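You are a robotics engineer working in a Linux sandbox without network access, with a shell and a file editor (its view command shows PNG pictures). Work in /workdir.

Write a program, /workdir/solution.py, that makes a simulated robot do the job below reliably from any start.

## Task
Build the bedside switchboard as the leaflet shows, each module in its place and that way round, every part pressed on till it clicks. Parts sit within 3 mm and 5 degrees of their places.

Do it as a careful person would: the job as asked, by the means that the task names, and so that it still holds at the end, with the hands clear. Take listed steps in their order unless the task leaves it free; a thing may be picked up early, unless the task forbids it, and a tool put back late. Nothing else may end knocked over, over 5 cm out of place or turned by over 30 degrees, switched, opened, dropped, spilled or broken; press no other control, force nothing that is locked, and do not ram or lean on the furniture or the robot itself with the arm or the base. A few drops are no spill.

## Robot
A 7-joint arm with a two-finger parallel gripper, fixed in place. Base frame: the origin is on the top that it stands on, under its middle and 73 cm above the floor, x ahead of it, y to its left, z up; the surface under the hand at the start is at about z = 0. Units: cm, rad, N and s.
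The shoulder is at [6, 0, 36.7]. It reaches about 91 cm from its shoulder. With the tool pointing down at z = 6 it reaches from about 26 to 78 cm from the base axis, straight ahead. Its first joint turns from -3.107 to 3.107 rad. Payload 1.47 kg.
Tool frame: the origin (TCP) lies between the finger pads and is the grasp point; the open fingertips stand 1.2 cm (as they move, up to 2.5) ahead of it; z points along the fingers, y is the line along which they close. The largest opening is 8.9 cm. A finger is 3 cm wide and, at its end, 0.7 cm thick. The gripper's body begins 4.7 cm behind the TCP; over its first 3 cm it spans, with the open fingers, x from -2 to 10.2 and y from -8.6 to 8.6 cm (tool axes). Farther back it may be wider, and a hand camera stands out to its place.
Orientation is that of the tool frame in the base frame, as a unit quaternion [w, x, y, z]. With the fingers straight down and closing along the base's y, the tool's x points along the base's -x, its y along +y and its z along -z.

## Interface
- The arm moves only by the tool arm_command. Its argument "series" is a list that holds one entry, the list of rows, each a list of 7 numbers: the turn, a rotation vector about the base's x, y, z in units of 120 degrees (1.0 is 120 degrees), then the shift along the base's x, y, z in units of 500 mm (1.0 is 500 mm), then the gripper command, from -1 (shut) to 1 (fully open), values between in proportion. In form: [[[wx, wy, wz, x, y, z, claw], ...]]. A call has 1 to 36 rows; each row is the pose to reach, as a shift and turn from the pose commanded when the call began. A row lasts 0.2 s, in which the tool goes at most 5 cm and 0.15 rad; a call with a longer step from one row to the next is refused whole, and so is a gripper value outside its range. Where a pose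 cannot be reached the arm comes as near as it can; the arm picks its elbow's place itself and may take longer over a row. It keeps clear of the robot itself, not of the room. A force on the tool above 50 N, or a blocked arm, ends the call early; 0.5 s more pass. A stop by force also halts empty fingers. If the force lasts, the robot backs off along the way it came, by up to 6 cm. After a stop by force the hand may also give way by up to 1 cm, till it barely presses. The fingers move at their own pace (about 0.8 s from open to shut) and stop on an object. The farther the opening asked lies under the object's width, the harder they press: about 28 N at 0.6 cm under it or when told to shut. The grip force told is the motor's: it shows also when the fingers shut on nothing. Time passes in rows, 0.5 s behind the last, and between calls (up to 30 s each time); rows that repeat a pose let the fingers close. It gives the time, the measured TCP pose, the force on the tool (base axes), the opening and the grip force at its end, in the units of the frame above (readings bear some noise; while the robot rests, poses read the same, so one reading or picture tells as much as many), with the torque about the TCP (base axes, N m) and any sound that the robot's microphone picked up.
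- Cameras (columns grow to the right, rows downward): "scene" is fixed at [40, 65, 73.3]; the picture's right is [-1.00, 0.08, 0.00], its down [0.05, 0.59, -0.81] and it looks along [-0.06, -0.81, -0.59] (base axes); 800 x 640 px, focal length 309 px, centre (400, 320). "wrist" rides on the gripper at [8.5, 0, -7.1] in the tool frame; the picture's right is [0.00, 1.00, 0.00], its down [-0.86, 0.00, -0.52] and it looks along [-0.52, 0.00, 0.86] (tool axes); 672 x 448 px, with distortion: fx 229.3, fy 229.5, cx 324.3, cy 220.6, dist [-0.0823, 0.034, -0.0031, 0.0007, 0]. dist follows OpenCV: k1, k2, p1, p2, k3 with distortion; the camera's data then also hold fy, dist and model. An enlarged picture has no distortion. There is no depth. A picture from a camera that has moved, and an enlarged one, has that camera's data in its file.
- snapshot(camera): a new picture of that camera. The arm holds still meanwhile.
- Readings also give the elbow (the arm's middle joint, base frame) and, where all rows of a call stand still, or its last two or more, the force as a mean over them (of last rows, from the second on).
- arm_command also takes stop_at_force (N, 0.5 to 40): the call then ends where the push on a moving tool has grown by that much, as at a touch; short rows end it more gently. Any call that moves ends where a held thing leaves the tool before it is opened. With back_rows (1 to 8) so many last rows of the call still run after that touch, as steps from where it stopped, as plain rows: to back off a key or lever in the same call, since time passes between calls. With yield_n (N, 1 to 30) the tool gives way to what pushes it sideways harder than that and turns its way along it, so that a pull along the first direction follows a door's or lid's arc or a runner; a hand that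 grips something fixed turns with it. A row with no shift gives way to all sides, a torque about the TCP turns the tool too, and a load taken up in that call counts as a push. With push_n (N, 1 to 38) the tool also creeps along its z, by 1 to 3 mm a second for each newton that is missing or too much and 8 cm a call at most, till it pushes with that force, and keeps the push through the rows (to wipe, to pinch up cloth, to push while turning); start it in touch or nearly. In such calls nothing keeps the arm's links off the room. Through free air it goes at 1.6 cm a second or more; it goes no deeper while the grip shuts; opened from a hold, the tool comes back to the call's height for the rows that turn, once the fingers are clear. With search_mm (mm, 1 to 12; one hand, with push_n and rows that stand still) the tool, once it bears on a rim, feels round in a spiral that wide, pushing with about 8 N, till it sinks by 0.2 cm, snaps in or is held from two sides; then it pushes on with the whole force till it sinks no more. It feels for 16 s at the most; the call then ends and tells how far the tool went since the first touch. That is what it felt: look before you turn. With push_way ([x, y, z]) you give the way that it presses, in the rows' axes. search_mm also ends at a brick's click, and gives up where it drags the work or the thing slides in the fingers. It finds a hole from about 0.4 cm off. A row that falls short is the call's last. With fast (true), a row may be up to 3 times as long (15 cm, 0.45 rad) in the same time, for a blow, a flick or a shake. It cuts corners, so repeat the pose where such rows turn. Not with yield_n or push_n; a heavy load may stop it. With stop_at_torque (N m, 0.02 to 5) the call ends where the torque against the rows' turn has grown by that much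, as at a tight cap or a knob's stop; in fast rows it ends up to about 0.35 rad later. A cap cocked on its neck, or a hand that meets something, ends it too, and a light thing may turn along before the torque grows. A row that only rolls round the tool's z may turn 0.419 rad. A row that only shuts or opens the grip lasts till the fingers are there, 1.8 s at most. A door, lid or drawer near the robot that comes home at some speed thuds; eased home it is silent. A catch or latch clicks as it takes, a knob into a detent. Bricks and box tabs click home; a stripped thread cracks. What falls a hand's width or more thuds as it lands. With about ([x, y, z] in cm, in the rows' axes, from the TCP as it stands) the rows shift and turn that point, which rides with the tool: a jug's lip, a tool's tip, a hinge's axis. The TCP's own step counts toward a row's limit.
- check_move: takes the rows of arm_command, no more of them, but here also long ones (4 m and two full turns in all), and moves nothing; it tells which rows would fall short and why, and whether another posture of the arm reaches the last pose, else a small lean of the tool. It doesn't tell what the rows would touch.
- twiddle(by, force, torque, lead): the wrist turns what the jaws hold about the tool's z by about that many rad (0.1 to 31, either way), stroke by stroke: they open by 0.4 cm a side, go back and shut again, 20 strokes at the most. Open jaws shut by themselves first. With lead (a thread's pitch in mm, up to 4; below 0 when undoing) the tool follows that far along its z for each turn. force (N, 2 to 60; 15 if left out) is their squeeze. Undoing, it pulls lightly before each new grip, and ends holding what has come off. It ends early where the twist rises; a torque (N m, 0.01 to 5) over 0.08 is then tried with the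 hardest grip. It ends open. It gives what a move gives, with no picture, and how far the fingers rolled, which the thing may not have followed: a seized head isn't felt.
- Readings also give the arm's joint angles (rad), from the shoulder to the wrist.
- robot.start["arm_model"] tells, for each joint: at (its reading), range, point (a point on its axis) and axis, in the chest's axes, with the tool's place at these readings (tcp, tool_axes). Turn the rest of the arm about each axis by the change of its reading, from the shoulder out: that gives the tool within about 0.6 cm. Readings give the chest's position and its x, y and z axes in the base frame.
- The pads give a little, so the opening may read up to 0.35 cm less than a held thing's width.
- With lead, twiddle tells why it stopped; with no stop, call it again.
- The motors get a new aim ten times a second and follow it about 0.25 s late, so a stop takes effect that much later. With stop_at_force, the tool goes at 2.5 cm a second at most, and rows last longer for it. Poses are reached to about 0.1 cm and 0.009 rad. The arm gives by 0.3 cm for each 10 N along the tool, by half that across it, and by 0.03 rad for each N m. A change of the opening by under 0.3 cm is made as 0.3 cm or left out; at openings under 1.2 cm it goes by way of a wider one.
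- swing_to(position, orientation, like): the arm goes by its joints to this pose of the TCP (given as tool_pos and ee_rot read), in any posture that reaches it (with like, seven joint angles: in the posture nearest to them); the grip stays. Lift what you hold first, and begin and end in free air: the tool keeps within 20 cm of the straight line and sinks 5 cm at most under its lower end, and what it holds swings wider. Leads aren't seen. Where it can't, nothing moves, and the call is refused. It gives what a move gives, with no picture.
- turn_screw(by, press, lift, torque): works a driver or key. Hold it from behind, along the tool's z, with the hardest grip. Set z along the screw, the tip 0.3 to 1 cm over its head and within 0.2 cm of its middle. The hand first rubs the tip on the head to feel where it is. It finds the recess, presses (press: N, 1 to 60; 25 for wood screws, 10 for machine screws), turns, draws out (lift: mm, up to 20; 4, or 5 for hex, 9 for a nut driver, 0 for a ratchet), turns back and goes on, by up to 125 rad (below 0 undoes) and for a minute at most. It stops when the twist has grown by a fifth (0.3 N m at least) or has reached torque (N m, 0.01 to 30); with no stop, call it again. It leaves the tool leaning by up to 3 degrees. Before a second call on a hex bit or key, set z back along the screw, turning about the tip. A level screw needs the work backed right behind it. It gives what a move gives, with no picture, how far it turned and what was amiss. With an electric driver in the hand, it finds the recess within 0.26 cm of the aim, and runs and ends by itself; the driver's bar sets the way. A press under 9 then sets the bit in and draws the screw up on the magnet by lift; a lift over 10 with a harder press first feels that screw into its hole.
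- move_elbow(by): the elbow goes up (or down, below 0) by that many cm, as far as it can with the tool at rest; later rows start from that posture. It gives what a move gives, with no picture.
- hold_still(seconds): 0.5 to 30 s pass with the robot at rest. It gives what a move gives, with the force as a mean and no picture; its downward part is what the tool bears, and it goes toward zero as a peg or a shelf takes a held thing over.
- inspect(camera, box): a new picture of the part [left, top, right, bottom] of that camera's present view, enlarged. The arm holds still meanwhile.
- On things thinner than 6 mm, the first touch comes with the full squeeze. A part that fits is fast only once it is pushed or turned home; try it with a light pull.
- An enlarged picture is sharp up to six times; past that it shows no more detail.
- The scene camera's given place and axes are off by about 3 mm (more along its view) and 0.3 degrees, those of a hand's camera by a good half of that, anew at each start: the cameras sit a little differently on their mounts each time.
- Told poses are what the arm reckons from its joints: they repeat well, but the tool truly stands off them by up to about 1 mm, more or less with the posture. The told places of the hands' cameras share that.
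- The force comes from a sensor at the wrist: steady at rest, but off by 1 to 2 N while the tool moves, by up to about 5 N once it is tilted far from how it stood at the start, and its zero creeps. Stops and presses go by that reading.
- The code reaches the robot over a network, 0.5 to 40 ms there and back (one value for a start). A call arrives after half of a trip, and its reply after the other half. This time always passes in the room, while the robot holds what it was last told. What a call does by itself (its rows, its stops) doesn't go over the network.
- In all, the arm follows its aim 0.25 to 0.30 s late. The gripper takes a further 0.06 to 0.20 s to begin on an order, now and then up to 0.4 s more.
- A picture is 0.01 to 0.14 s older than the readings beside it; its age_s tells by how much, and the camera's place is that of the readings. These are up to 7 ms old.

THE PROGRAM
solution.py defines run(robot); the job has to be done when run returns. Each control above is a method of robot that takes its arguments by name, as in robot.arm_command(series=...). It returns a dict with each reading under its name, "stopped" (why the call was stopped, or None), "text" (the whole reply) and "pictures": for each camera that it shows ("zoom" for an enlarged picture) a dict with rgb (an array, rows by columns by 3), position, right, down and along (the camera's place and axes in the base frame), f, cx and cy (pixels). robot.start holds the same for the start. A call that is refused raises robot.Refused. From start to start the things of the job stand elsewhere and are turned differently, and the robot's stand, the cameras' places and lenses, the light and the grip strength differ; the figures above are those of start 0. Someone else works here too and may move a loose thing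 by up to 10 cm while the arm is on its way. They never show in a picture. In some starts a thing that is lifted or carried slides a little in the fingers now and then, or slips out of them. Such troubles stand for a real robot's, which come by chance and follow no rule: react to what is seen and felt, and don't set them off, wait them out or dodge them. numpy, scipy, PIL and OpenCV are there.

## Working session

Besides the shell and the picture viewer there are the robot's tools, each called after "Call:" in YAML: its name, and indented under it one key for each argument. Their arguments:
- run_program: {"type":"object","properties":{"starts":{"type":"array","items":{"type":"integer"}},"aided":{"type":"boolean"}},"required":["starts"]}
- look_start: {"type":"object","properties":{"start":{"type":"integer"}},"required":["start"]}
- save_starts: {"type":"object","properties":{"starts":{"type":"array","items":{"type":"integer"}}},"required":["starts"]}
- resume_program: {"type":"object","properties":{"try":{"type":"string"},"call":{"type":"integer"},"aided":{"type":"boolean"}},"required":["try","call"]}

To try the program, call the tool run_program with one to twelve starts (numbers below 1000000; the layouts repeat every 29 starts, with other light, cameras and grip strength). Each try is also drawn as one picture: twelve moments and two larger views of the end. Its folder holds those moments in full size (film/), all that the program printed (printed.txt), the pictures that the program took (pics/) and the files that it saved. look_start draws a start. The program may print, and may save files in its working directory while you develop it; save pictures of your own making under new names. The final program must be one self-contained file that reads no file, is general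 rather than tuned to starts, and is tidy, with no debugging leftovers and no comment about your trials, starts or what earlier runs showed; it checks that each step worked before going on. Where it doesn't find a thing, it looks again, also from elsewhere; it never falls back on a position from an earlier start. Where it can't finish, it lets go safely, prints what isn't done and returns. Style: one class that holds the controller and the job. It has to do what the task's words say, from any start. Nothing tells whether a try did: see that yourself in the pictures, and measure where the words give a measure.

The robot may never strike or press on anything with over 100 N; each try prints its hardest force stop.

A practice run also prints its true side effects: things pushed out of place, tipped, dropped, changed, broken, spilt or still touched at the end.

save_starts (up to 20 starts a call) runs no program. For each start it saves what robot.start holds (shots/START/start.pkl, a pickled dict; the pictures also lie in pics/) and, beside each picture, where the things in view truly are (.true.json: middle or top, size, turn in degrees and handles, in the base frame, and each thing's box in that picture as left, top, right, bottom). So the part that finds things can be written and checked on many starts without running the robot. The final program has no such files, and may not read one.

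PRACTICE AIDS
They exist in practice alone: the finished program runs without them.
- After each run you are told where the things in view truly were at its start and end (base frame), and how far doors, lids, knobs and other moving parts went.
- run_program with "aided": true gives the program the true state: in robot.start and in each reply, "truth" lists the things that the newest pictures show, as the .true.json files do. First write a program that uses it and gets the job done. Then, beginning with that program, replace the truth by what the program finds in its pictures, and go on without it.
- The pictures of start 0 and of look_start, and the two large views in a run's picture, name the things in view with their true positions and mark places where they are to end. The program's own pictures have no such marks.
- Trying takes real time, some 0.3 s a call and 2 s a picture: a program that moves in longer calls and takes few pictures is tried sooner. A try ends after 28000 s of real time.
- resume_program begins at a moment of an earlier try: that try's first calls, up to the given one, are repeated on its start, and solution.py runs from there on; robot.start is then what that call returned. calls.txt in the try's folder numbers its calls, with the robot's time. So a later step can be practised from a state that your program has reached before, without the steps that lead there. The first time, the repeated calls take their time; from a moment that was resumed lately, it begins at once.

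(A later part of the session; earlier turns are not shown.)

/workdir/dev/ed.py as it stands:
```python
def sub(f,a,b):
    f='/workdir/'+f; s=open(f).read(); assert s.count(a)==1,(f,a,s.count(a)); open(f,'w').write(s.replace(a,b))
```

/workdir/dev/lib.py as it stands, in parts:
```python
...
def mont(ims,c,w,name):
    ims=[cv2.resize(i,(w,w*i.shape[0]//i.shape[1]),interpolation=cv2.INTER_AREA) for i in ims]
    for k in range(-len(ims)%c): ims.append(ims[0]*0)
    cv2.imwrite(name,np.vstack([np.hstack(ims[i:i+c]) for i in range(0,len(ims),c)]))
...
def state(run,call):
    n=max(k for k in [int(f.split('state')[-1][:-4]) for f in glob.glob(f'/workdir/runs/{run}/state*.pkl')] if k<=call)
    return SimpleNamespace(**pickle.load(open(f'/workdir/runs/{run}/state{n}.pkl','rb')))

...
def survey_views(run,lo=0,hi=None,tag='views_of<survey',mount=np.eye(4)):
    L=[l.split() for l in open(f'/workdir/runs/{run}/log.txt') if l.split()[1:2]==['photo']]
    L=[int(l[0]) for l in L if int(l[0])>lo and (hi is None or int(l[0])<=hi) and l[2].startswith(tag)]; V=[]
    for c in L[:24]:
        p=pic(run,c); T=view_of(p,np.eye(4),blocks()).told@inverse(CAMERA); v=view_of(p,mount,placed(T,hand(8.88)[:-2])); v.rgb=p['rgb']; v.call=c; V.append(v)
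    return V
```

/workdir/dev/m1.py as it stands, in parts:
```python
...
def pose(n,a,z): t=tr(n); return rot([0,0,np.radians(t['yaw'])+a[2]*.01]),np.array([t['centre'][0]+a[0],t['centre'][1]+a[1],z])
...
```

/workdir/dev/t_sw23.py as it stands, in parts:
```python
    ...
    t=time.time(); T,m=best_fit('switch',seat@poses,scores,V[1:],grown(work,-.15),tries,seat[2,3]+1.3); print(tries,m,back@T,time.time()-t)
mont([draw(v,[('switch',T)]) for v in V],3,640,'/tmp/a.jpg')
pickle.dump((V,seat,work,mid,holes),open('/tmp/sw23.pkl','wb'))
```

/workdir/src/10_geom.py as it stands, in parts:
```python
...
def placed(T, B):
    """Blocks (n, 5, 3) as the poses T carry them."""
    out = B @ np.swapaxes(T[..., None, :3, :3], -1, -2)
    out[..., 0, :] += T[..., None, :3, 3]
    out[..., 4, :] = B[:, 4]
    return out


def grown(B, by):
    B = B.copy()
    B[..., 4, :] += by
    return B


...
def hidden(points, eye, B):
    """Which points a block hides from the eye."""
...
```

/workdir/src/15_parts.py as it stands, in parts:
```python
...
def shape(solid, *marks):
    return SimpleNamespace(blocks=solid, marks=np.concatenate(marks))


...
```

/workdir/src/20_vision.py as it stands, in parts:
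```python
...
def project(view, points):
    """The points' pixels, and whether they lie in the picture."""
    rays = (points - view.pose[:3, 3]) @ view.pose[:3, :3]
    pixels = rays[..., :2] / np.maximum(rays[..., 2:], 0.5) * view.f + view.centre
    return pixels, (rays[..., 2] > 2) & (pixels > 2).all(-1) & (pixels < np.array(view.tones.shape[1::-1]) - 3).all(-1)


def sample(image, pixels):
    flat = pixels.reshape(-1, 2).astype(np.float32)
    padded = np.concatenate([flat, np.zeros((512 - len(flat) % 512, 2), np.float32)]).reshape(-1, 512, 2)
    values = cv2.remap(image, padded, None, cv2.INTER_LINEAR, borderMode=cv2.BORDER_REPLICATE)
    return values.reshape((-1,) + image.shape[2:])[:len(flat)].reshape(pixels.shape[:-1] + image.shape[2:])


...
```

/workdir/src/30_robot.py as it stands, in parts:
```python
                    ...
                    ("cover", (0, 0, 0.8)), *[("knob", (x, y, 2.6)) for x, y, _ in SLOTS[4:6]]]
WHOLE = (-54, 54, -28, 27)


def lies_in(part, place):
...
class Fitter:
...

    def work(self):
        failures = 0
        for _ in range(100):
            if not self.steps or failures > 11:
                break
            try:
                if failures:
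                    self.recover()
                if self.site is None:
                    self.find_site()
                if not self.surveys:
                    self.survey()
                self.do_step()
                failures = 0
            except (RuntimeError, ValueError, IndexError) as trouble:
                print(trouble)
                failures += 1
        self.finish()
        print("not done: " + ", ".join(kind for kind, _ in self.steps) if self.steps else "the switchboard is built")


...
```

Call:
run_program:
  starts: [52,53,125,57,50,49,45,48]

```text
start 52: the program ran to its end; ended at 823 s after 515 calls; force stops 0; side effects: none; picture: runs/029_start52/film.png
truly, at the start (base frame, cm): grid frame middle [14.2, 54.2, 2.4], turned -6.0 degrees; indicator module middle [36.7, 73.7, 1.9], turned 98.0 degrees; white switch module middle [38.8, 61.8, 2.8], turned 135.0 degrees; white switch module middle [31.1, 48.5, 2.8], turned -111.0 degrees; white switch module middle [38.5, -3.6, 2.8], turned -157.0 degrees; white switch module middle [39.7, 35.7, 2.8], turned -25.0 degrees; dimmer module middle [39.2, 29.0, 2.8], turned 80.0 degrees; fan regulator module middle [40.1, 43.8, 2.8], turned 149.0 degrees; three-pin module middle [39.1, 14.7, 3.4], turned 143.0 degrees; red switch module middle [38.4, -14.1, 1.1], turned 11.0 degrees; charger module middle [45.0, 55.5, 2.8], turned 5.0 degrees; blank module middle [39.9, 23.8, 2.8], turned -136.0 degrees; cover plate middle [25.5, 3.5, 2.5], turned -90.0 degrees; small knob middle [16.4, 26.5, 2.5], turned -160.0 degrees; small knob middle [14.4, 38.4, 2.5], turned 102.0 degrees; surface case middle [28.0, 30.5, 4.5], turned -90.0 degrees
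truly, at the end (base frame, cm): indicator module middle [31.4, 36.2, 6.9], turned -90.0 degrees; white switch module middle [31.4, 31.6, 6.9], turned 90.0 degrees; white switch module middle [31.4, 33.9, 6.9], turned 90.0 degrees; white switch module middle [24.4, 29.3, 6.9], turned 90.0 degrees; white switch module middle [31.4, 29.3, 6.9], turned -90.0 degrees; dimmer module middle [31.4, 27.0, 7.3], turned 90.0 degrees; fan regulator module middle [31.4, 24.7, 7.3], turned 91.0 degrees; three-pin module middle [24.4, 35.0, 6.8], turned -90.0 degrees; red switch module middle [24.4, 31.6, 6.9], turned 90.0 degrees; charger module middle [24.4, 27.0, 6.8], turned 90.0 degrees; blank module middle [24.4, 24.7, 6.8], turned -90.0 degrees; cover plate middle [27.9, 30.4, 7.5], turned -90.0 degrees; small knob middle [31.4, 27.0, 9.2], turned 102.0 degrees; small knob middle [31.4, 24.7, 9.2], turned 58.0 degrees; surface case middle [27.9, 30.4, 4.5], turned -90.0 degrees; electrics board middle [30.0, 30.5, 1.5], turned -90.0 degrees
the switchboard is built
sim 823 calls 515

start 53: the program ran to its end; ended at 990 s after 572 calls; force stops 0; side effects: none; picture: runs/029_start53/film.png
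truly, at the start (base frame, cm): grid frame middle [53.3, 21.6, 2.4], turned 154.0 degrees; indicator module middle [74.3, 14.5, 2.8], turned -12.0 degrees; white switch module middle [82.3, 15.9, 1.1], turned 23.0 degrees; white switch module middle [39.7, -26.3, 2.8], turned -132.0 degrees; white switch module middle [34.5, -39.7, 2.1], turned -39.0 degrees; white switch module middle [48.5, -14.8, 2.8], turned -121.0 degrees; dimmer module middle [44.1, -18.7, 2.8], turned 97.0 degrees; fan regulator module middle [58.1, -6.4, 2.8], turned -71.0 degrees; three-pin module middle [35.7, -30.1, 3.4], turned -135.0 degrees; red switch module middle [27.9, -43.0, 2.8], turned 80.0 degrees; charger module middle [67.9, 3.6, 2.8], turned 160.0 degrees; blank module middle [55.9, 1.4, 2.8], turned -60.0 degrees; cover plate middle [20.5, -22.6, 2.5], turned -135.0 degrees; small knob middle [42.3, 14.4, 2.5], turned -146.0 degrees; small knob middle [63.8, 6.1, 2.5], turned -44.0 degrees; surface case middle [41.4, -5.3, 4.5], turned -135.0 degrees
truly, at the end (base frame, cm): indicator module middle [47.9, -3.8, 6.9], turned 45.0 degrees; white switch module middle [46.2, -5.4, 6.9], turned 44.0 degrees; white switch module middle [38.0, -3.6, 6.9], turned -135.0 degrees; white switch module middle [42.9, -8.6, 6.9], turned 45.0 degrees; white switch module middle [44.6, -7.0, 6.9], turned -135.0 degrees; dimmer module middle [41.3, -10.2, 7.3], turned 45.0 degrees; fan regulator module middle [39.7, -11.8, 7.3], turned -135.0 degrees; three-pin module middle [42.1, 0.4, 6.8], turned -135.0 degrees; red switch module middle [39.7, -2.0, 6.9], turned 44.0 degrees; charger module middle [36.4, -5.2, 6.8], turned 45.0 degrees; blank module middle [34.8, -6.9, 6.8],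 turned -135.0 degrees; cover plate middle [41.3, -5.3, 7.5], turned -135.0 degrees; small knob middle [39.6, -11.8, 9.2], turned 158.0 degrees; small knob middle [41.3, -10.2, 9.2], turned -35.0 degrees; surface case middle [41.3, -5.3, 4.5], turned -135.0 degrees; electrics board middle [42.8, -6.7, 1.5], turned -135.0 degrees
the switchboard is built
sim 990 calls 571

start 125: the program ran to its end; ended at 893 s after 530 calls; force stops 0; side effects: none; picture: runs/029_start125/film.png
truly, at the start (base frame, cm): grid frame middle [11.3, 31.4, 2.4], turned -28.0 degrees; indicator module middle [18.6, 43.4, 2.3], turned 140.0 degrees; white switch module middle [26.5, 43.8, 2.8], turned 160.0 degrees; white switch module middle [55.0, 13.2, 2.8], turned 174.0 degrees; white switch module middle [79.6, -15.3, 2.1], turned -45.0 degrees; white switch module middle [46.0, 19.8, 3.5], turned -45.0 degrees; dimmer module middle [35.8, 20.6, 2.8], turned 165.0 degrees; fan regulator module middle [37.5, 28.3, 3.9], turned -45.0 degrees; three-pin module middle [62.2, -1.6, 3.4], turned -59.0 degrees; red switch module middle [78.7, -2.7, 1.8], turned 63.0 degrees; charger module middle [33.2, 32.5, 3.4], turned -45.0 degrees; blank module middle [41.7, 24.0, 3.4], turned -45.0 degrees; cover plate middle [58.0, -14.8, 2.5], turned -45.0 degrees; small knob middle [16.3, 8.6, 0.9], turned 145.0 degrees; small knob middle [33.5, -5.7, 2.5], turned 3.0 degrees; surface case middle [40.7, 6.0, 4.5], turned -45.0 degrees
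truly, at the end (base frame, cm): indicator module middle [39.0, 12.6, 6.9], turned -45.0 degrees; white switch module middle [43.9, 7.7, 6.9], turned 135.0 degrees; white switch module middle [38.9, 2.7, 6.9], turned 135.0 degrees; white switch module middle [42.2, 9.3, 6.9], turned -45.0 degrees; white switch module middle [40.6, 10.9, 6.9], turned -45.0 degrees; dimmer module middle [45.5, 6.0, 7.3], turned 135.0 degrees; fan regulator module middle [47.1, 4.4, 7.3], turned -45.0 degrees; three-pin module middle [34.8, 6.8, 6.8], turned -45.0 degrees; red switch module middle [37.3, 4.4, 6.9], turned -45.0 degrees; charger module middle [40.5, 1.1, 6.8], turned -45.0 degrees; blank module middle [42.2, -0.5, 6.8], turned -45.0 degrees; cover plate middle [40.6, 6.0, 7.5], turned -45.0 degrees; small knob middle [47.1, 4.4, 9.2], turned 59.0 degrees; small knob middle [45.5, 6.0, 9.2], turned 61.0 degrees; surface case middle [40.6, 6.0, 4.5], turned -45.0 degrees; electrics board middle [42.1, 7.4, 1.5], turned -45.0 degrees
the knob is no longer where it was
the switchboard is built
sim 893 calls 530

start 57: the program ran to its end; ended at 840 s after 494 calls; force stops 0; side effects: none; picture: runs/029_start57/film.png
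truly, at the start (base frame, cm): grid frame middle [52.3, 29.8, 2.4], turned 116.0 degrees; indicator module middle [77.3, 19.0, 2.8], turned 27.0 degrees; white switch module middle [66.2, 10.2, 2.8], turned -139.0 degrees; white switch module middle [34.5, -18.7, 2.8], turned 89.0 degrees; white switch module middle [28.4, -34.9, 2.8], turned -71.0 degrees; white switch module middle [55.2, -3.5, 3.5], turned -135.0 degrees; dimmer module middle [50.9, -7.8, 3.9], turned -135.0 degrees; fan regulator module middle [54.1, 8.9, 2.8], turned -137.0 degrees; three-pin module middle [47.1, -12.9, 3.4], turned 23.0 degrees; red switch module middle [14.1, -34.0, 1.8], turned -123.0 degrees; charger module middle [76.2, 6.3, 1.7], turned -24.0 degrees; blank module middle [59.4, 0.7, 3.4], turned -135.0 degrees; cover plate middle [20.5, -15.6, 2.5], turned -135.0 degrees; small knob middle [40.5, 16.7, 2.5], turned 130.0 degrees; small knob middle [26.9, 1.4, 2.5], turned -143.0 degrees; switchboard leaflet middle [61.8, -18.7, 13.3], turned -135.0 degrees
truly, at the end (base frame, cm): grid frame middle [41.4, 1.8, 6.6], turned -135.0 degrees; indicator module middle [47.9, 3.3, 6.9], turned 45.0 degrees; white switch module middle [38.1, 3.4, 6.9], turned -135.0 degrees; white switch module middle [44.7, 0.1, 6.9], turned 45.0 degrees; white switch module middle [43.0, -1.5, 6.9], turned 45.0 degrees; white switch module middle [46.3, 1.7, 6.9], turned -135.0 degrees; dimmer module middle [41.4, -3.2, 7.3], turned -135.0 degrees; fan regulator module middle [39.8, -4.8, 7.3], turned -135.0 degrees; three-pin module middle [42.2, 7.5, 6.8], turned -135.0 degrees; red switch module middle [39.7, 5.1, 6.9], turned -136.0 degrees; charger module middle [36.5, 1.8, 6.8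], turned 45.0 degrees; blank module middle [34.8, 0.2, 6.8], turned -136.0 degrees; cover plate middle [41.4, 1.8, 7.5], turned -135.0 degrees; small knob middle [39.7, -4.8, 9.2], turned 68.0 degrees; small knob middle [41.4, -3.2, 9.2], turned -85.0 degrees; surface case middle [41.4, 1.8, 4.5], turned -135.0 degrees
the switch slipped out of the fingers
the dimmer is no longer where it was
the switchboard is built
sim 840 calls 493

start 50: the program ran to its end; ended at 818 s after 502 calls; force stops 0; side effects: none; picture: runs/029_start50/film.png
truly, at the start (base frame, cm): grid frame middle [19.1, 50.7, 2.2], turned 63.0 degrees; indicator module middle [44.3, 69.2, 1.8], turned 4.0 degrees; white switch module middle [45.8, 60.2, 2.8], turned -104.0 degrees; white switch module middle [46.5, 13.5, 3.5], turned -90.0 degrees; white switch module middle [43.1, -9.4, 2.8], turned -164.0 degrees; white switch module middle [47.4, 28.0, 2.8], turned 167.0 degrees; dimmer module middle [44.3, 18.7, 2.8], turned 90.0 degrees; fan regulator module middle [44.1, 42.6, 2.8], turned 129.0 degrees; three-pin module middle [46.5, 4.0, 3.4], turned -90.0 degrees; red switch module middle [42.8, -16.7, 2.2], turned -96.0 degrees; charger module middle [45.8, 53.5, 2.8], turned -77.0 degrees; blank module middle [36.7, 43.1, 2.8], turned -46.0 degrees; cover plate middle [30.5, -1.5, 2.5], turned -90.0 degrees; small knob middle [19.3, 35.7, 2.5], turned -120.0 degrees; small knob middle [17.2, 26.5, 0.8], turned 65.0 degrees; surface case middle [33.0, 25.5, 4.5], turned -90.0 degrees
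truly, at the end (base frame, cm): indicator module middle [36.4, 31.2, 6.9], turned 90.0 degrees; white switch module middle [36.5, 24.3, 6.9], turned -90.0 degrees; white switch module middle [36.5, 28.9, 6.9], turned -90.0 degrees; white switch module middle [36.5, 26.6, 6.9], turned -90.0 degrees; white switch module middle [29.5, 24.3, 6.9], turned 90.0 degrees; dimmer module middle [36.5, 22.0, 7.3], turned 90.0 degrees; fan regulator module middle [36.5, 19.7, 7.3], turned 90.0 degrees; three-pin module middle [29.4, 30.0, 6.8], turned -90.0 degrees; red switch module middle [29.5, 26.6, 6.9], turned 90.0 degrees; charger module middle [29.5, 22.0, 6.8], turned -90.0 degrees; blank module middle [29.5, 19.7, 6.8], turned -90.0 degrees; cover plate middle [32.9, 25.4, 7.5], turned -90.0 degrees; small knob middle [36.5, 22.0, 9.2], turned -151.0 degrees; small knob middle [36.5, 19.7, 9.2], turned -27.0 degrees; surface case middle [32.9, 25.4, 4.5], turned -90.0 degrees; electrics board middle [35.0, 25.5, 1.5], turned -90.0 degrees
the switchboard is built
sim 818 calls 502

start 49: the program ran to its end; ended at 861 s after 522 calls; force stops 0; side effects: none; picture: runs/029_start49/film.png
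truly, at the start (base frame, cm): grid frame middle [21.8, 34.7, 2.4], turned 106.0 degrees; indicator module middle [47.2, 51.0, 1.8], turned 111.0 degrees; white switch module middle [46.5, 35.5, 3.5], turned -90.0 degrees; white switch module middle [47.8, -7.5, 2.8], turned -62.0 degrees; white switch module middle [45.5, -33.3, 2.8], turned 157.0 degrees; white switch module middle [45.5, 12.4, 2.8], turned -104.0 degrees; dimmer module middle [47.4, 2.1, 2.8], turned -176.0 degrees; fan regulator module middle [47.5, 24.5, 2.8], turned 178.0 degrees; three-pin module middle [42.8, -15.6, 3.4], turned 67.0 degrees; red switch module middle [52.6, -32.2, 2.1], turned 6.0 degrees; charger module middle [40.8, 39.7, 2.8], turned 2.0 degrees; blank module middle [41.6, 24.9, 2.8], turned 99.0 degrees; cover plate middle [30.5, -21.5, 2.5], turned -90.0 degrees; small knob middle [15.2, 16.8, 0.8], turned 80.0 degrees; small knob middle [20.4, 12.1, 2.5], turned -100.0 degrees; switchboard leaflet middle [62.3, 4.8, 13.3], turned -91.0 degrees
truly, at the end (base frame, cm): indicator module middle [36.5, 11.2, 6.9], turned 90.0 degrees; white switch module middle [36.5, 8.9, 6.9], turned -90.0 degrees; white switch module middle [29.4, 4.3, 6.9], turned -90.0 degrees; white switch module middle [36.5, 4.3, 6.9], turned -90.0 degrees; white switch module middle [36.5, 6.6, 6.9], turned -91.0 degrees; dimmer module middle [36.4, 2.0, 7.3], turned -90.0 degrees; fan regulator module middle [36.4, -0.3, 7.3], turned 90.0 degrees; three-pin module middle [29.4, 10.1, 6.8], turned -90.0 degrees; red switch module middle [29.5, 6.6, 6.9], turned -90.0 degrees; charger module middle [29.4, 2.0, 6.8], turned -90.0 degrees; blank module middle [29.4, -0.3, 6.8], turned 90.0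 degrees; cover plate middle [32.9, 5.5, 7.5], turned -90.0 degrees; small knob middle [36.4, -0.3, 9.2], turned 20.0 degrees; small knob middle [36.4, 2.0, 9.2], turned -29.0 degrees; surface case middle [32.9, 5.5, 4.5], turned -90.0 degrees; electrics board middle [35.0, 5.5, 1.5], turned -90.0 degrees
the red slipped out of the fingers
the switchboard is built
sim 861 calls 522

start 45: the program ran to its end; ended at 973 s after 588 calls; force stops 0; side effects: none; picture: runs/029_start45/film.png
truly, at the start (base frame, cm): grid frame middle [57.4, -25.1, 2.4], turned 106.0 degrees; indicator module middle [61.3, -41.1, 2.8], turned 111.0 degrees; white switch module middle [55.1, -45.8, 2.8], turned 105.0 degrees; white switch module middle [18.5, -46.5, 3.5], turned 180.0 degrees; white switch module middle [5.4, -52.5, 2.1], turned -84.0 degrees; white switch module middle [23.7, -47.8, 2.8], turned -92.0 degrees; dimmer module middle [34.5, -47.1, 2.8], turned 113.0 degrees; fan regulator module middle [48.0, -42.3, 2.8], turned -47.0 degrees; three-pin module middle [11.7, -46.0, 3.4], turned 66.0 degrees; red switch module middle [-0.5, -44.8, 2.8], turned -31.0 degrees; charger module middle [73.7, -38.7, 2.0], turned 18.0 degrees; blank module middle [42.5, -46.5, 3.4], turned 180.0 degrees; cover plate middle [3.5, -30.5, 2.5], turned 180.0 degrees; small knob middle [22.6, -15.9, 0.9], turned -58.0 degrees; small knob middle [39.9, -14.7, 0.8], turned -179.0 degrees; yellow tray middle [10.5, -68.5, 61.7], turned -180.0 degrees
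truly, at the end (base frame, cm): grid frame middle [30.4, -32.9, 6.6], turned 180.0 degrees; indicator module middle [36.2, -36.5, 6.9], turned 0.0 degrees; white switch module middle [29.3, -36.5, 6.9], turned 0.0 degrees; white switch module middle [33.9, -36.5, 6.9], turned 180.0 degrees; white switch module middle [31.6, -36.5, 6.9], turned 0.0 degrees; white switch module middle [29.3, -29.5, 6.9], turned 0.0 degrees; dimmer module middle [27.0, -36.5, 7.3], turned 0.0 degrees; fan regulator module middle [24.7, -36.5, 7.3], turned 0.0 degrees; three-pin module middle [35.0, -29.4, 6.8], turned 180.0 degrees; red switch module middle [31.6, -29.5, 6.9], turned -1.0 degrees; charger module middle [27.0, -29.5, 6.8], turned -180.0 degrees; blank module middle [24.7, -29.5, 6.8], turned 180.0 degrees; cover plate middle [30.4, -32.9, 7.5], turned -180.0 degrees; small knob middle [26.9, -36.5, 9.2], turned -157.0 degrees; small knob middle [24.7, -36.5, 9.2], turned 40.0 degrees; surface case middle [30.4, -32.9, 4.5], turned 180.0 degrees
the dimmer slipped out of the fingers
the fan slipped out of the fingers
the switch slipped out of the fingers
the switchboard is built
sim 973 calls 588

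start 48: the program ran to its end; ended at 864 s after 524 calls; force stops 0; side effects: none; picture: runs/029_start48/film.png
truly, at the start (base frame, cm): grid frame middle [25.1, 41.2, 2.4], turned -70.0 degrees; indicator module middle [49.1, 49.5, 2.8], turned -93.0 degrees; white switch module middle [42.9, 45.0, 2.8], turned -44.0 degrees; white switch module middle [46.5, 3.5, 3.5], turned -90.0 degrees; white switch module middle [41.8, -28.4, 1.1], turned -131.0 degrees; white switch module middle [44.5, 21.3, 2.8], turned 8.0 degrees; dimmer module middle [48.7, 13.4, 2.8], turned 34.0 degrees; fan regulator module middle [47.7, 29.3, 2.8], turned -101.0 degrees; three-pin module middle [45.9, -4.7, 3.4], turned 161.0 degrees; red switch module middle [52.5, -24.4, 1.9], turned -11.0 degrees; charger module middle [44.0, 58.0, 2.1], turned 96.0 degrees; blank module middle [39.4, 33.6, 2.8], turned -15.0 degrees; cover plate middle [30.5, -11.5, 2.5], turned -90.0 degrees; small knob middle [19.8, 22.8, 2.5], turned 150.0 degrees; small knob middle [21.1, 7.9, 2.5], turned -127.0 degrees; surface case middle [33.0, 15.5, 4.5], turned -90.0 degrees
truly, at the end (base frame, cm): grid frame middle [32.9, 15.4, 6.6], turned -90.0 degrees; indicator module middle [36.4, 21.2, 6.9], turned -90.0 degrees; white switch module middle [36.4, 16.6, 6.9], turned -89.0 degrees; white switch module middle [36.5, 18.9, 6.9], turned -90.0 degrees; white switch module middle [29.5, 14.3, 6.9], turned 90.0 degrees; white switch module middle [36.5, 14.3, 6.9], turned -90.0 degrees; dimmer module middle [36.4, 12.0, 7.3], turned 90.0 degrees; fan regulator module middle [36.5, 9.7, 7.3], turned -90.0 degrees; three-pin module middle [29.4, 20.0, 6.8],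 turned -90.0 degrees; red switch module middle [29.5, 16.6, 6.9], turned -90.0 degrees; charger module middle [29.5, 12.0, 6.8], turned -90.0 degrees; blank module middle [29.5, 9.7, 6.8], turned -90.0 degrees; cover plate middle [32.9, 15.4, 7.5], turned -90.0 degrees; small knob middle [36.5, 9.7, 9.2], turned 67.0 degrees; small knob middle [36.4, 12.0, 9.2], turned -121.0 degrees; surface case middle [32.9, 15.4, 4.5], turned -90.0 degrees
the switchboard is built
sim 864 calls 524
```

View /workdir/runs/029_start45/film.png

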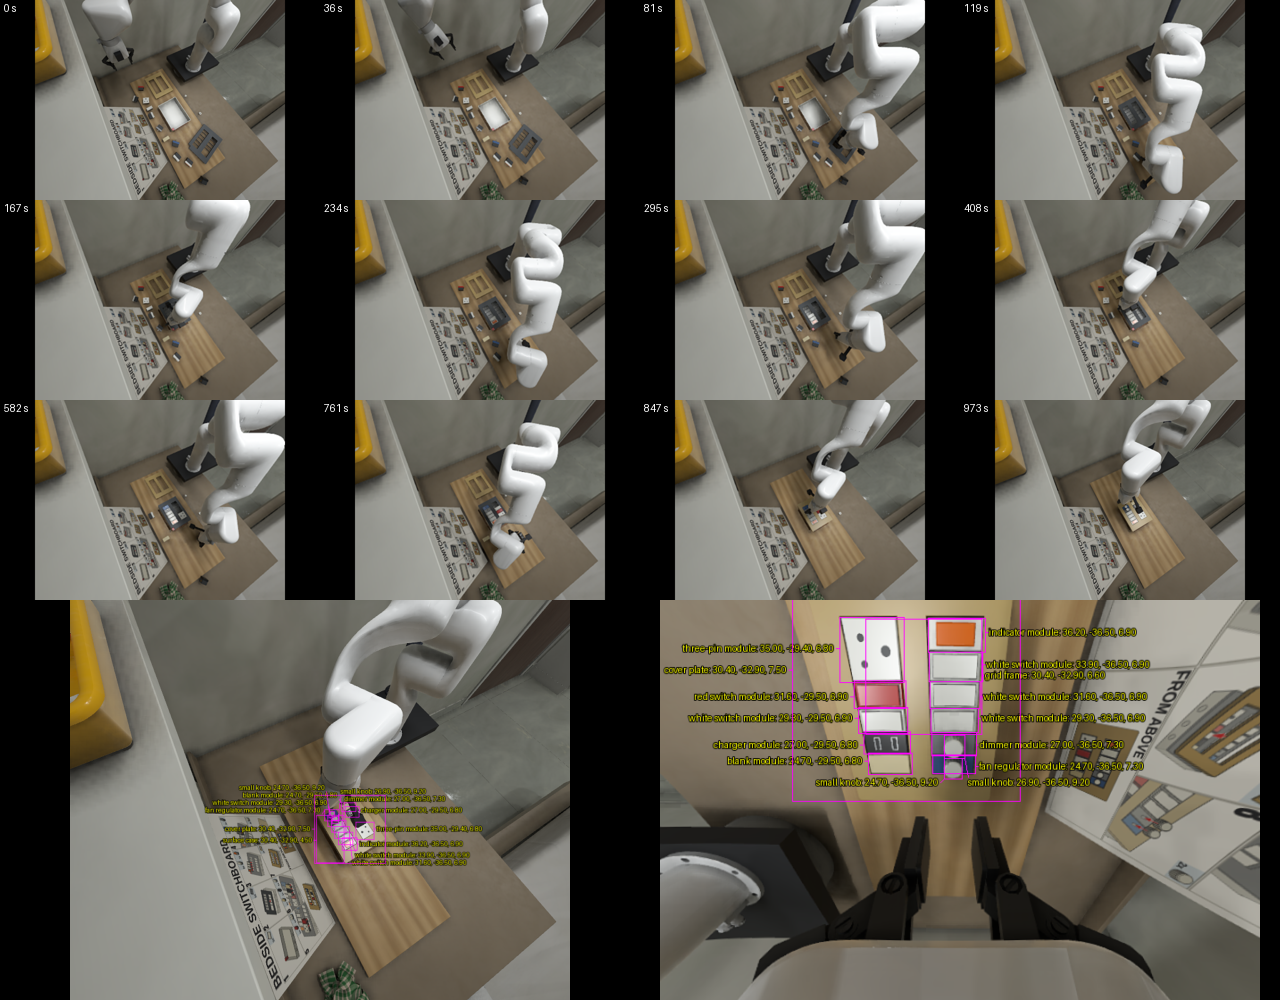

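```bash
cd /workdir/runs; for r in 029*; do echo "$r clicks $(grep -c 'HEARD.*\(snap\|click\)' $r/log.txt) refused $(grep -c REFUSED $r/log.txt) $(grep '== step' $r/log.txt | tail -1)"; grep -o "HEARD[^S]*" $r/log.txt | sort | uniq -c | tr '\n' ';'; echo; grep "STOP" $r/log.txt | grep -v "changed by as much\|left the tool\|it sank" | cut -c1-250; done
```

```text
029_start125 clicks 15 refused 0 == step 14 knob call 492 cpu 91
     15 HEARD snap ;
029_start45 clicks 15 refused 0 == step 14 knob call 543 cpu 87
     15 HEARD snap ;
029_start48 clicks 15 refused 0 == step 14 knob call 505 cpu 77
     15 HEARD snap ;
029_start49 clicks 15 refused 0 == step 14 knob call 478 cpu 60
     15 HEARD snap ;
029_start50 clicks 15 refused 0 == step 14 knob call 482 cpu 77
     15 HEARD snap ;
029_start52 clicks 15 refused 0 == step 14 knob call 495 cpu 50
     15 HEARD snap ;
029_start53 clicks 15 refused 1 == step 14 knob call 552 cpu 105
     15 HEARD snap ;
029_start57 clicks 15 refused 1 == step 14 knob call 474 cpu 122
     15 HEARD snap ;
```

```bash
cd /workdir/dev; rm -f /tmp/*.jpg; python3 - <<'EOF'
from lib import *
ims=[]
runs=[f'027_start{n}' for n in (20,21,22,23,24,25,26,27,28)]+['029_start45','029_start48','029_start125']
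for run in runs:
    first=min(int(f.split('state')[-1][:-4]) for f in glob.glob(f'/workdir/runs/{run}/state*.pkl')); S=state(run,first)
    V=survey_views(run,0,first,mount=S.mount); B=placed(S.site,S.leaflet)[0]
    u,v=np.meshgrid(np.arange(-21.4,21.4,.07),np.arange(15,-15,-.07))
    P=B[0]+u[...,None]*B[1]+v[...,None]*B[2]+(B[4,2]-.5)*B[3]
    out=np.zeros(u.shape+(3,),np.uint8); q=np.zeros(u.shape)
    for w in V:
        px,ok=project(w,P); d=w.pose[:3,3]-P; r=np.linalg.norm(d,axis=-1); s=ok*(d@B[3])/r**2*~hidden(P[::8,::8],w.pose[:3,3],grown(w.in_front,.3)).repeat(8,0).repeat(8,1)[:u.shape[0],:u.shape[1]]
        im=sample(w.rgb,px); m=s>q; out[m]=im[m]; q[m]=s[m]
    ims.append((255*(out[:,:,::-1]/255)**.7).astype(np.uint8))
mont(ims,3,612,'/tmp/a.jpg')
EOF
```

```text
(no output)
```

View /tmp/a.jpg

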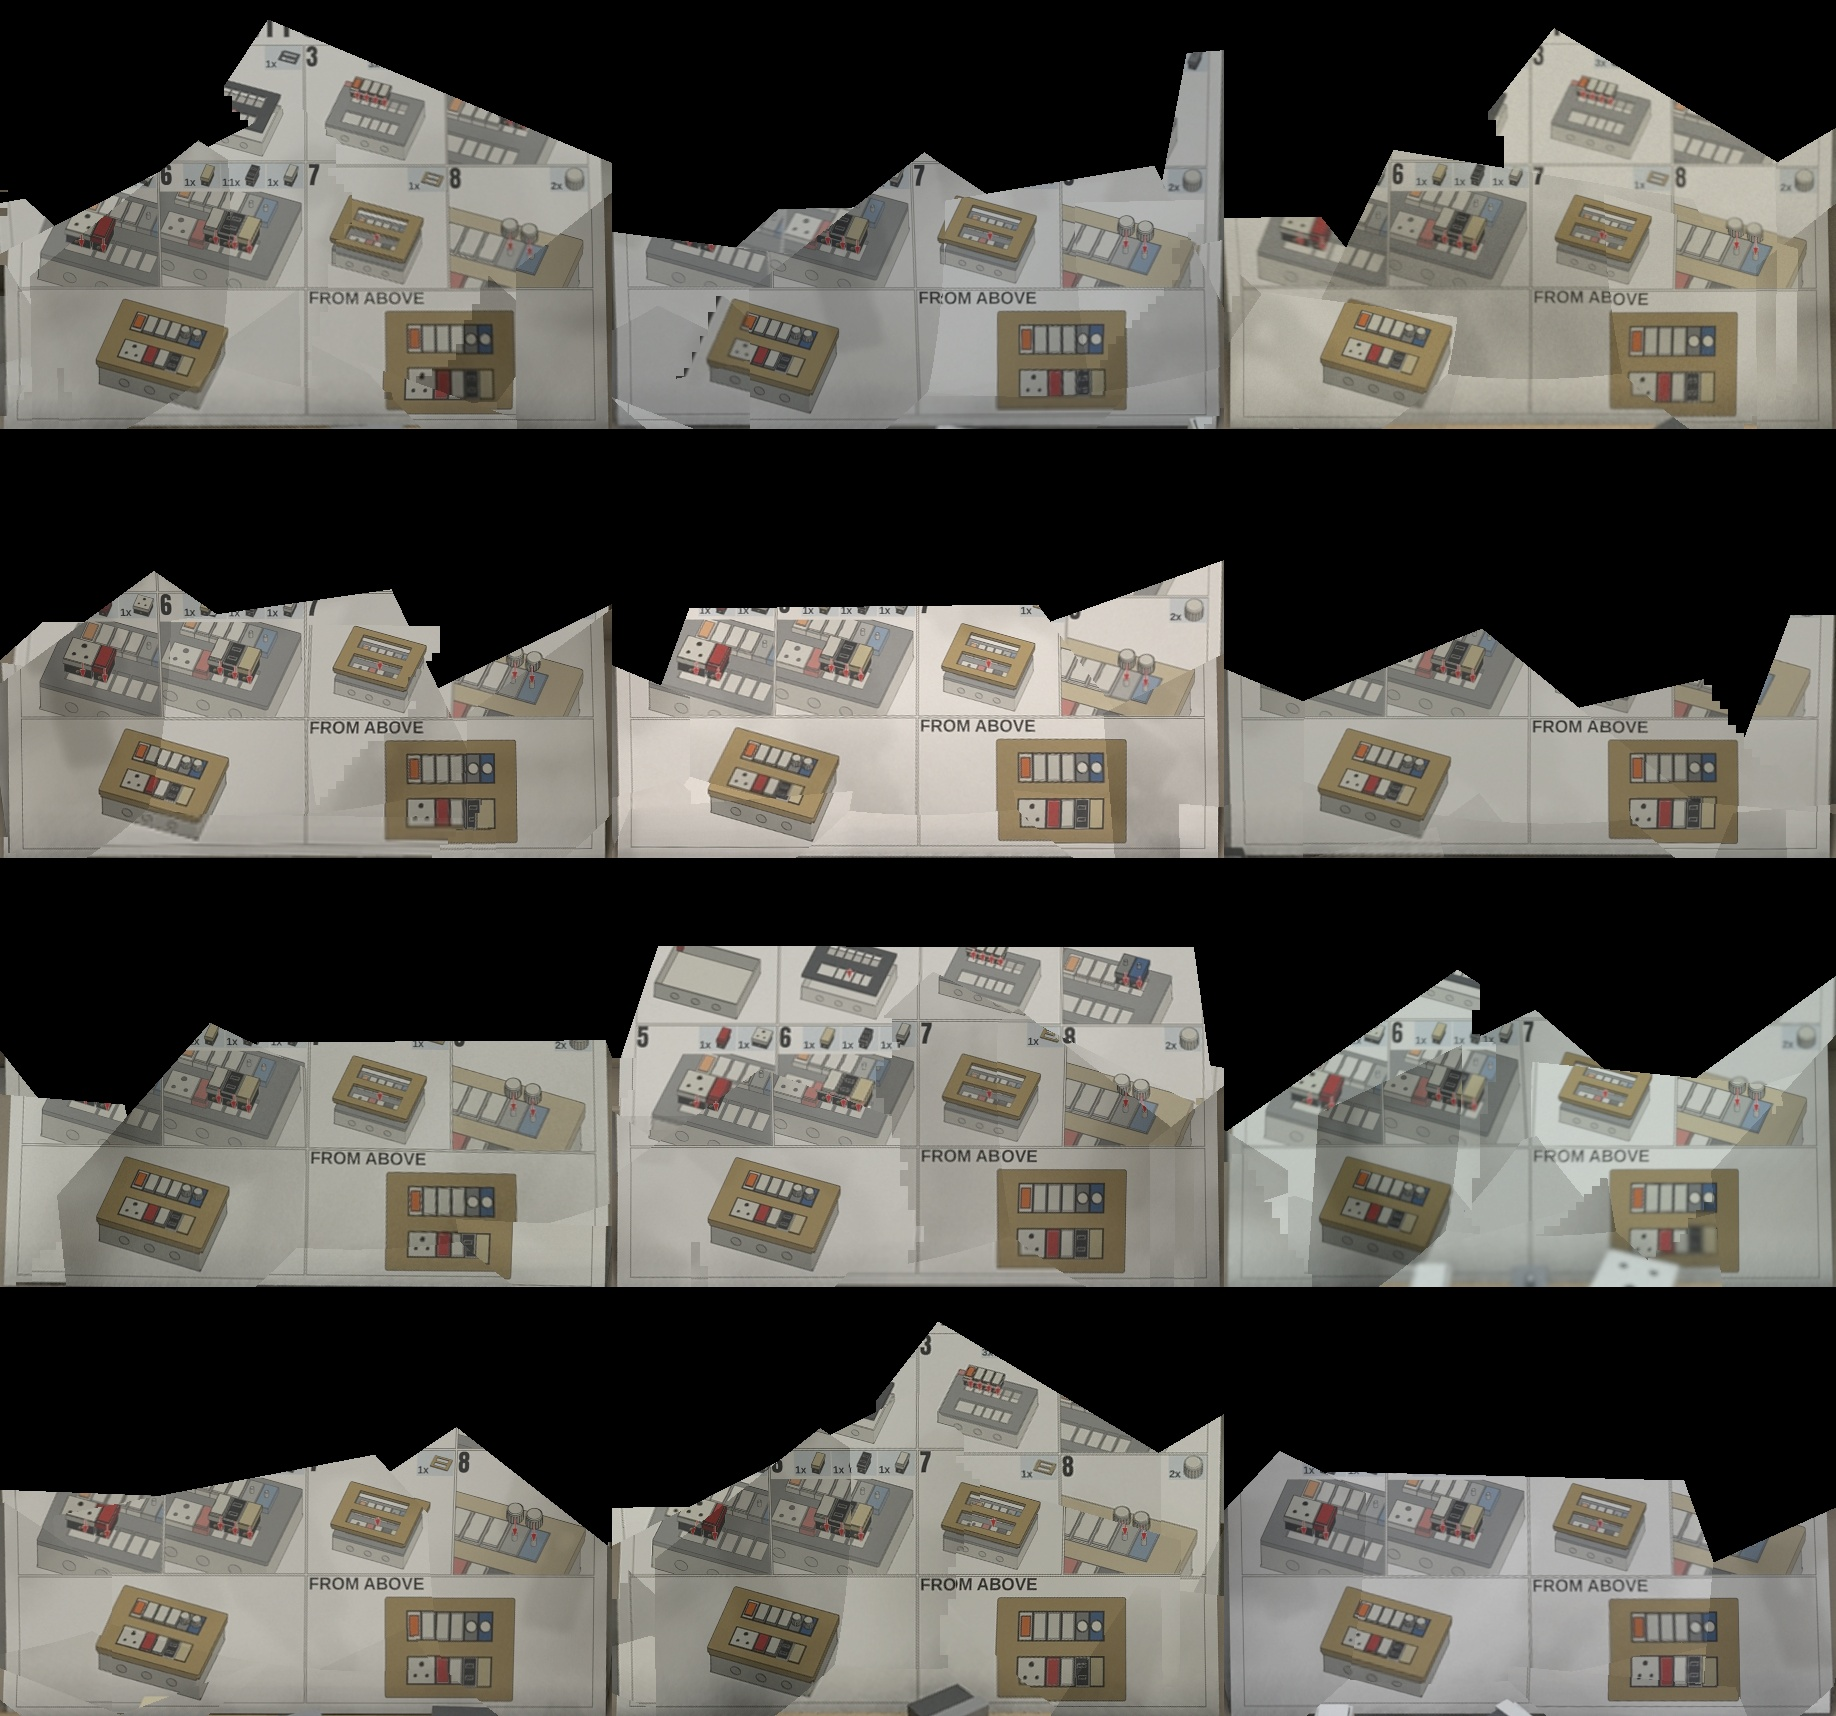

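```bash
cd /workdir/dev; cp -r ../src /tmp/src_029; python3 t_mock.py 0 3 4 5 7 8 9 10 12 13 16 19 | grep "^('"; cd ../runs; grep -B1 -h "slipped" 02[3-9]*/log.txt | grep -v "^--" | paste - - | sed 's/STOP.*!!//' | awk '{$1="";$2=""; print}' | sed 's/F \[[^]]*\]//' | cut -c1-130
```

```text
('cover', 'ground') 142 [11. 14. 16.]
('cover', 'work') 282 [ 7.  8. 15.]
('grid', 'ground') 195 [10. 14. 15.]
('grid', 'part') 22 [14. 16. 19.]
('grid', 'work') 210 [ 7. 12. 14.]
('knob', 'ground') 776 [ 2. 10. 14.]
('knob', 'part') 4 [11. 12. 13.]
('knob', 'plate') 16 [ 8. 11. 12.]
('knob', 'work') 620 [10. 10. 14.]
('module', 'ground') 6455 [ 2.  9. 15.]
('module', 'leaflet') 31 [13. 16. 18.]
('module', 'off') 22 [7. 7. 8.]
('module', 'part') 215 [11. 14. 17.]
('module', 'plate') 65 [10. 12. 15.]
('module', 'work') 3525 [ 8.  8. 16.]
  <genexpr><travel<put [-19.58 12.09 11.81] w 2.84  dq 0.34 the red slipped out of the fingers
  withdraw<pick<do_step [-33.58 10.26 11.04] w 3.67  the blank slipped out of the fingers
  <genexpr><travel<put [-32.08 12.1 9.82] w 3.77  the fan slipped out of the fingers
  <genexpr><travel<put [-29.83 16.23 12.78] w 1.44  dq 1.50 the fan slipped out of the fingers
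  <genexpr><travel<put [-28.6 10.5 12.7] w 3.72  dq 0.17 the red slipped out of the fingers
  <genexpr><travel<put [-33.82 12.01 8.2 ] w 3.68  the red slipped out of the fingers
  set_in<do_step {'stop_at_force': 4} [-0.84 3.52 12.46] w 3.71  the switch slipped out of the fingers
  <genexpr><travel<hover [-11.46 4.49 20.64] w 3.67  HEARD thud the fan slipped out of the fingers
  withdraw<pick<do_step [-28.06 -3.51 11.1 ] w 3.67  the charger slipped out of the fingers
  withdraw<pick<do_step [-39.6 0.33 8.89] w 4.03  the grid slipped out of the fingers
  <genexpr><travel<put [18.47 15.49 20.34] w 3.19  dq 0.84 HEARD thud the red slipped out of the fingers
  withdraw<pick<do_step [-25.55 -7.67 11.04] w 3.72  the red slipped out of the fingers
  <genexpr><travel<hover [-5.3 3.55 15.52] w 3.6  the indicator slipped out of the fingers
  <genexpr><travel<hover [-12.11 -0.06 19.76] w 3.6  HEARD thud the switch slipped out of the fingers
  <genexpr><travel<hover [-0.04 0.01 15.24] w 1.48  the cover slipped out of the fingers
  withdraw<pick<do_step [-23.58 -7.62 11.06] w 3.68  the switch slipped out of the fingers
  withdraw<pick<do_step [26.88 -2.55 9.51] w 1.48  the cover slipped out of the fingers
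  <genexpr><travel<hover [-20.23 4.47 15.74] w 3.52  dq 0.12 the switch slipped out of the fingers
  <genexpr><travel<hover [-0.72 3.58 15.5 ] w 3.6  the switch slipped out of the fingers
  withdraw<pick<do_step [-21.82 -6.77 10.77] w 3.6  the switch slipped out of the fingers
  push<set_in<do_step {'push_n': 8, 'search_mm': 4} [ 1.63 3.48 11.99] w 3.69  the switch slipped out of the fingers
  <genexpr><travel<hover [11.6 8.15 19.74] w 3.72  dq 0.20 the socket slipped out of the fingers
  withdraw<pick<do_step [ 28.36 -22.36 9.35] w 4.52  !! the switch slipped out of the fingers
  <genexpr><travel<hover [-6.65 7. 19.07] w 3.72  dq 0.26 the blank slipped out of the fingers
  withdraw<pick<do_step [26.9 -2.37 9.68] w 1.48  the cover slipped out of the fingers
  push<set_in<do_step {'push_n': 8, 'search_mm': 4} [-6.07 3.32 12.28] w 3.84  the indicator slipped out of the fingers
  withdraw<pick<rearrange [42.57 11.14 8.84] w 3.67  the switch slipped out of the fingers
  withdraw<pick<rearrange [33.74 18.98 8.88] w 3.15  the red slipped out of the fingers
  put<rearrange<<genexpr> {'stop_at_force': 3} [-23.13 -6.09 6.44] w 3.39  the dimmer slipped out of the fingers
  <genexpr><travel<put [-21.45 1.48 9.34] w 3.65  dq 0.84 the fan slipped out of the fingers
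  <genexpr><travel<put [-19.86 -0.28 11.77] w 3.71  the switch slipped out of the fingers
  withdraw<pick<do_step [-36.01 -5.45 11.01] w 3.68  the red slipped out of the fingers
  push<set_in<do_step {'push_n': 8, 'search_mm': 4} [ 1.35 3.54 11.59] w 3.81  the switch slipped out of the fingers
```

```bash
cd /workdir/dev; python3 - <<'EOF'
from ed import sub
sub('src/30_robot.py','''            if not self.steps or failures > 11:''','''            if not self.steps or failures > 11 or self.reply["time"] > PATIENCE:''')
sub('src/30_robot.py','''WHOLE = (-54, 54, -28, 27)
''','''WHOLE = (-54, 54, -28, 27)
PATIENCE = 4500
''')
sub('src/30_robot.py','''except (RuntimeError, ValueError, IndexError) as trouble''','''except (RuntimeError, ValueError, IndexError, self.robot.Refused) as trouble''')
sub('src/30_robot.py','''    def work(self):
''','''    def work(self):
        """Goes through the leaflet, and gives up only where a step keeps failing or it all takes too long."""
''')
EOF
python3 t_mock.py 0 | grep -v "^('"; cd ..; dev/build.sh 3300 dev/log_tail.py; grep -h REFUSED runs/029*/log.txt | cut -c1-300
```

```text
   put indicator [-22.  -30.    1.1] 0.0 53.0
   put indicator [-22. -30.   0.] 1.0 53.0
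   put switch [-20.  -24.    1.1] 0.0 51.0
   put switch [-22. -30.   0.] 1.0 53.0
   put switch [-22. -22.   0.] 1.0 54.0
   put switch [-22.  -26.    1.1] 0.0 53.0
   put switch [-22. -26.   0.] 1.0 53.0
   put dimmer [-22. -26.   0.] 1.0 53.0
   put fan [-22.   -8.    2.8] 0.0 58.0
   put fan [-20. -18.   0.] 1.0 53.0
   put red [-22.  -22.    1.1] 0.0 54.0
   put red [-22. -28.   0.] 1.0 53.0
   put switch [-22.  -26.    1.1] 0.0 53.0
   put switch [-22. -26.   0.] 1.0 53.0
   put charger [-22.   -8.    1.7] 1.0 58.0
the switchboard is built
0 calls 387 sim 561 cpu 22
1988 solution.py
   swing_to <genexpr><travel<put REFUSED it found no way there; nothing moved [ 0.18  0.85  0.03  1.63 -1.7   0.29  2.  ] [ 0.55  1.31 -0.    0.71 -0.35  1.82 -0.46]
   swing_to <genexpr><travel<put REFUSED it found no way there; nothing moved [-0.62  0.3  -0.09  2.92  0.47 -0.8   0.08] [ 0.08 -0.21  0.01  2.69 -0.05  0.57 -0.37]
```

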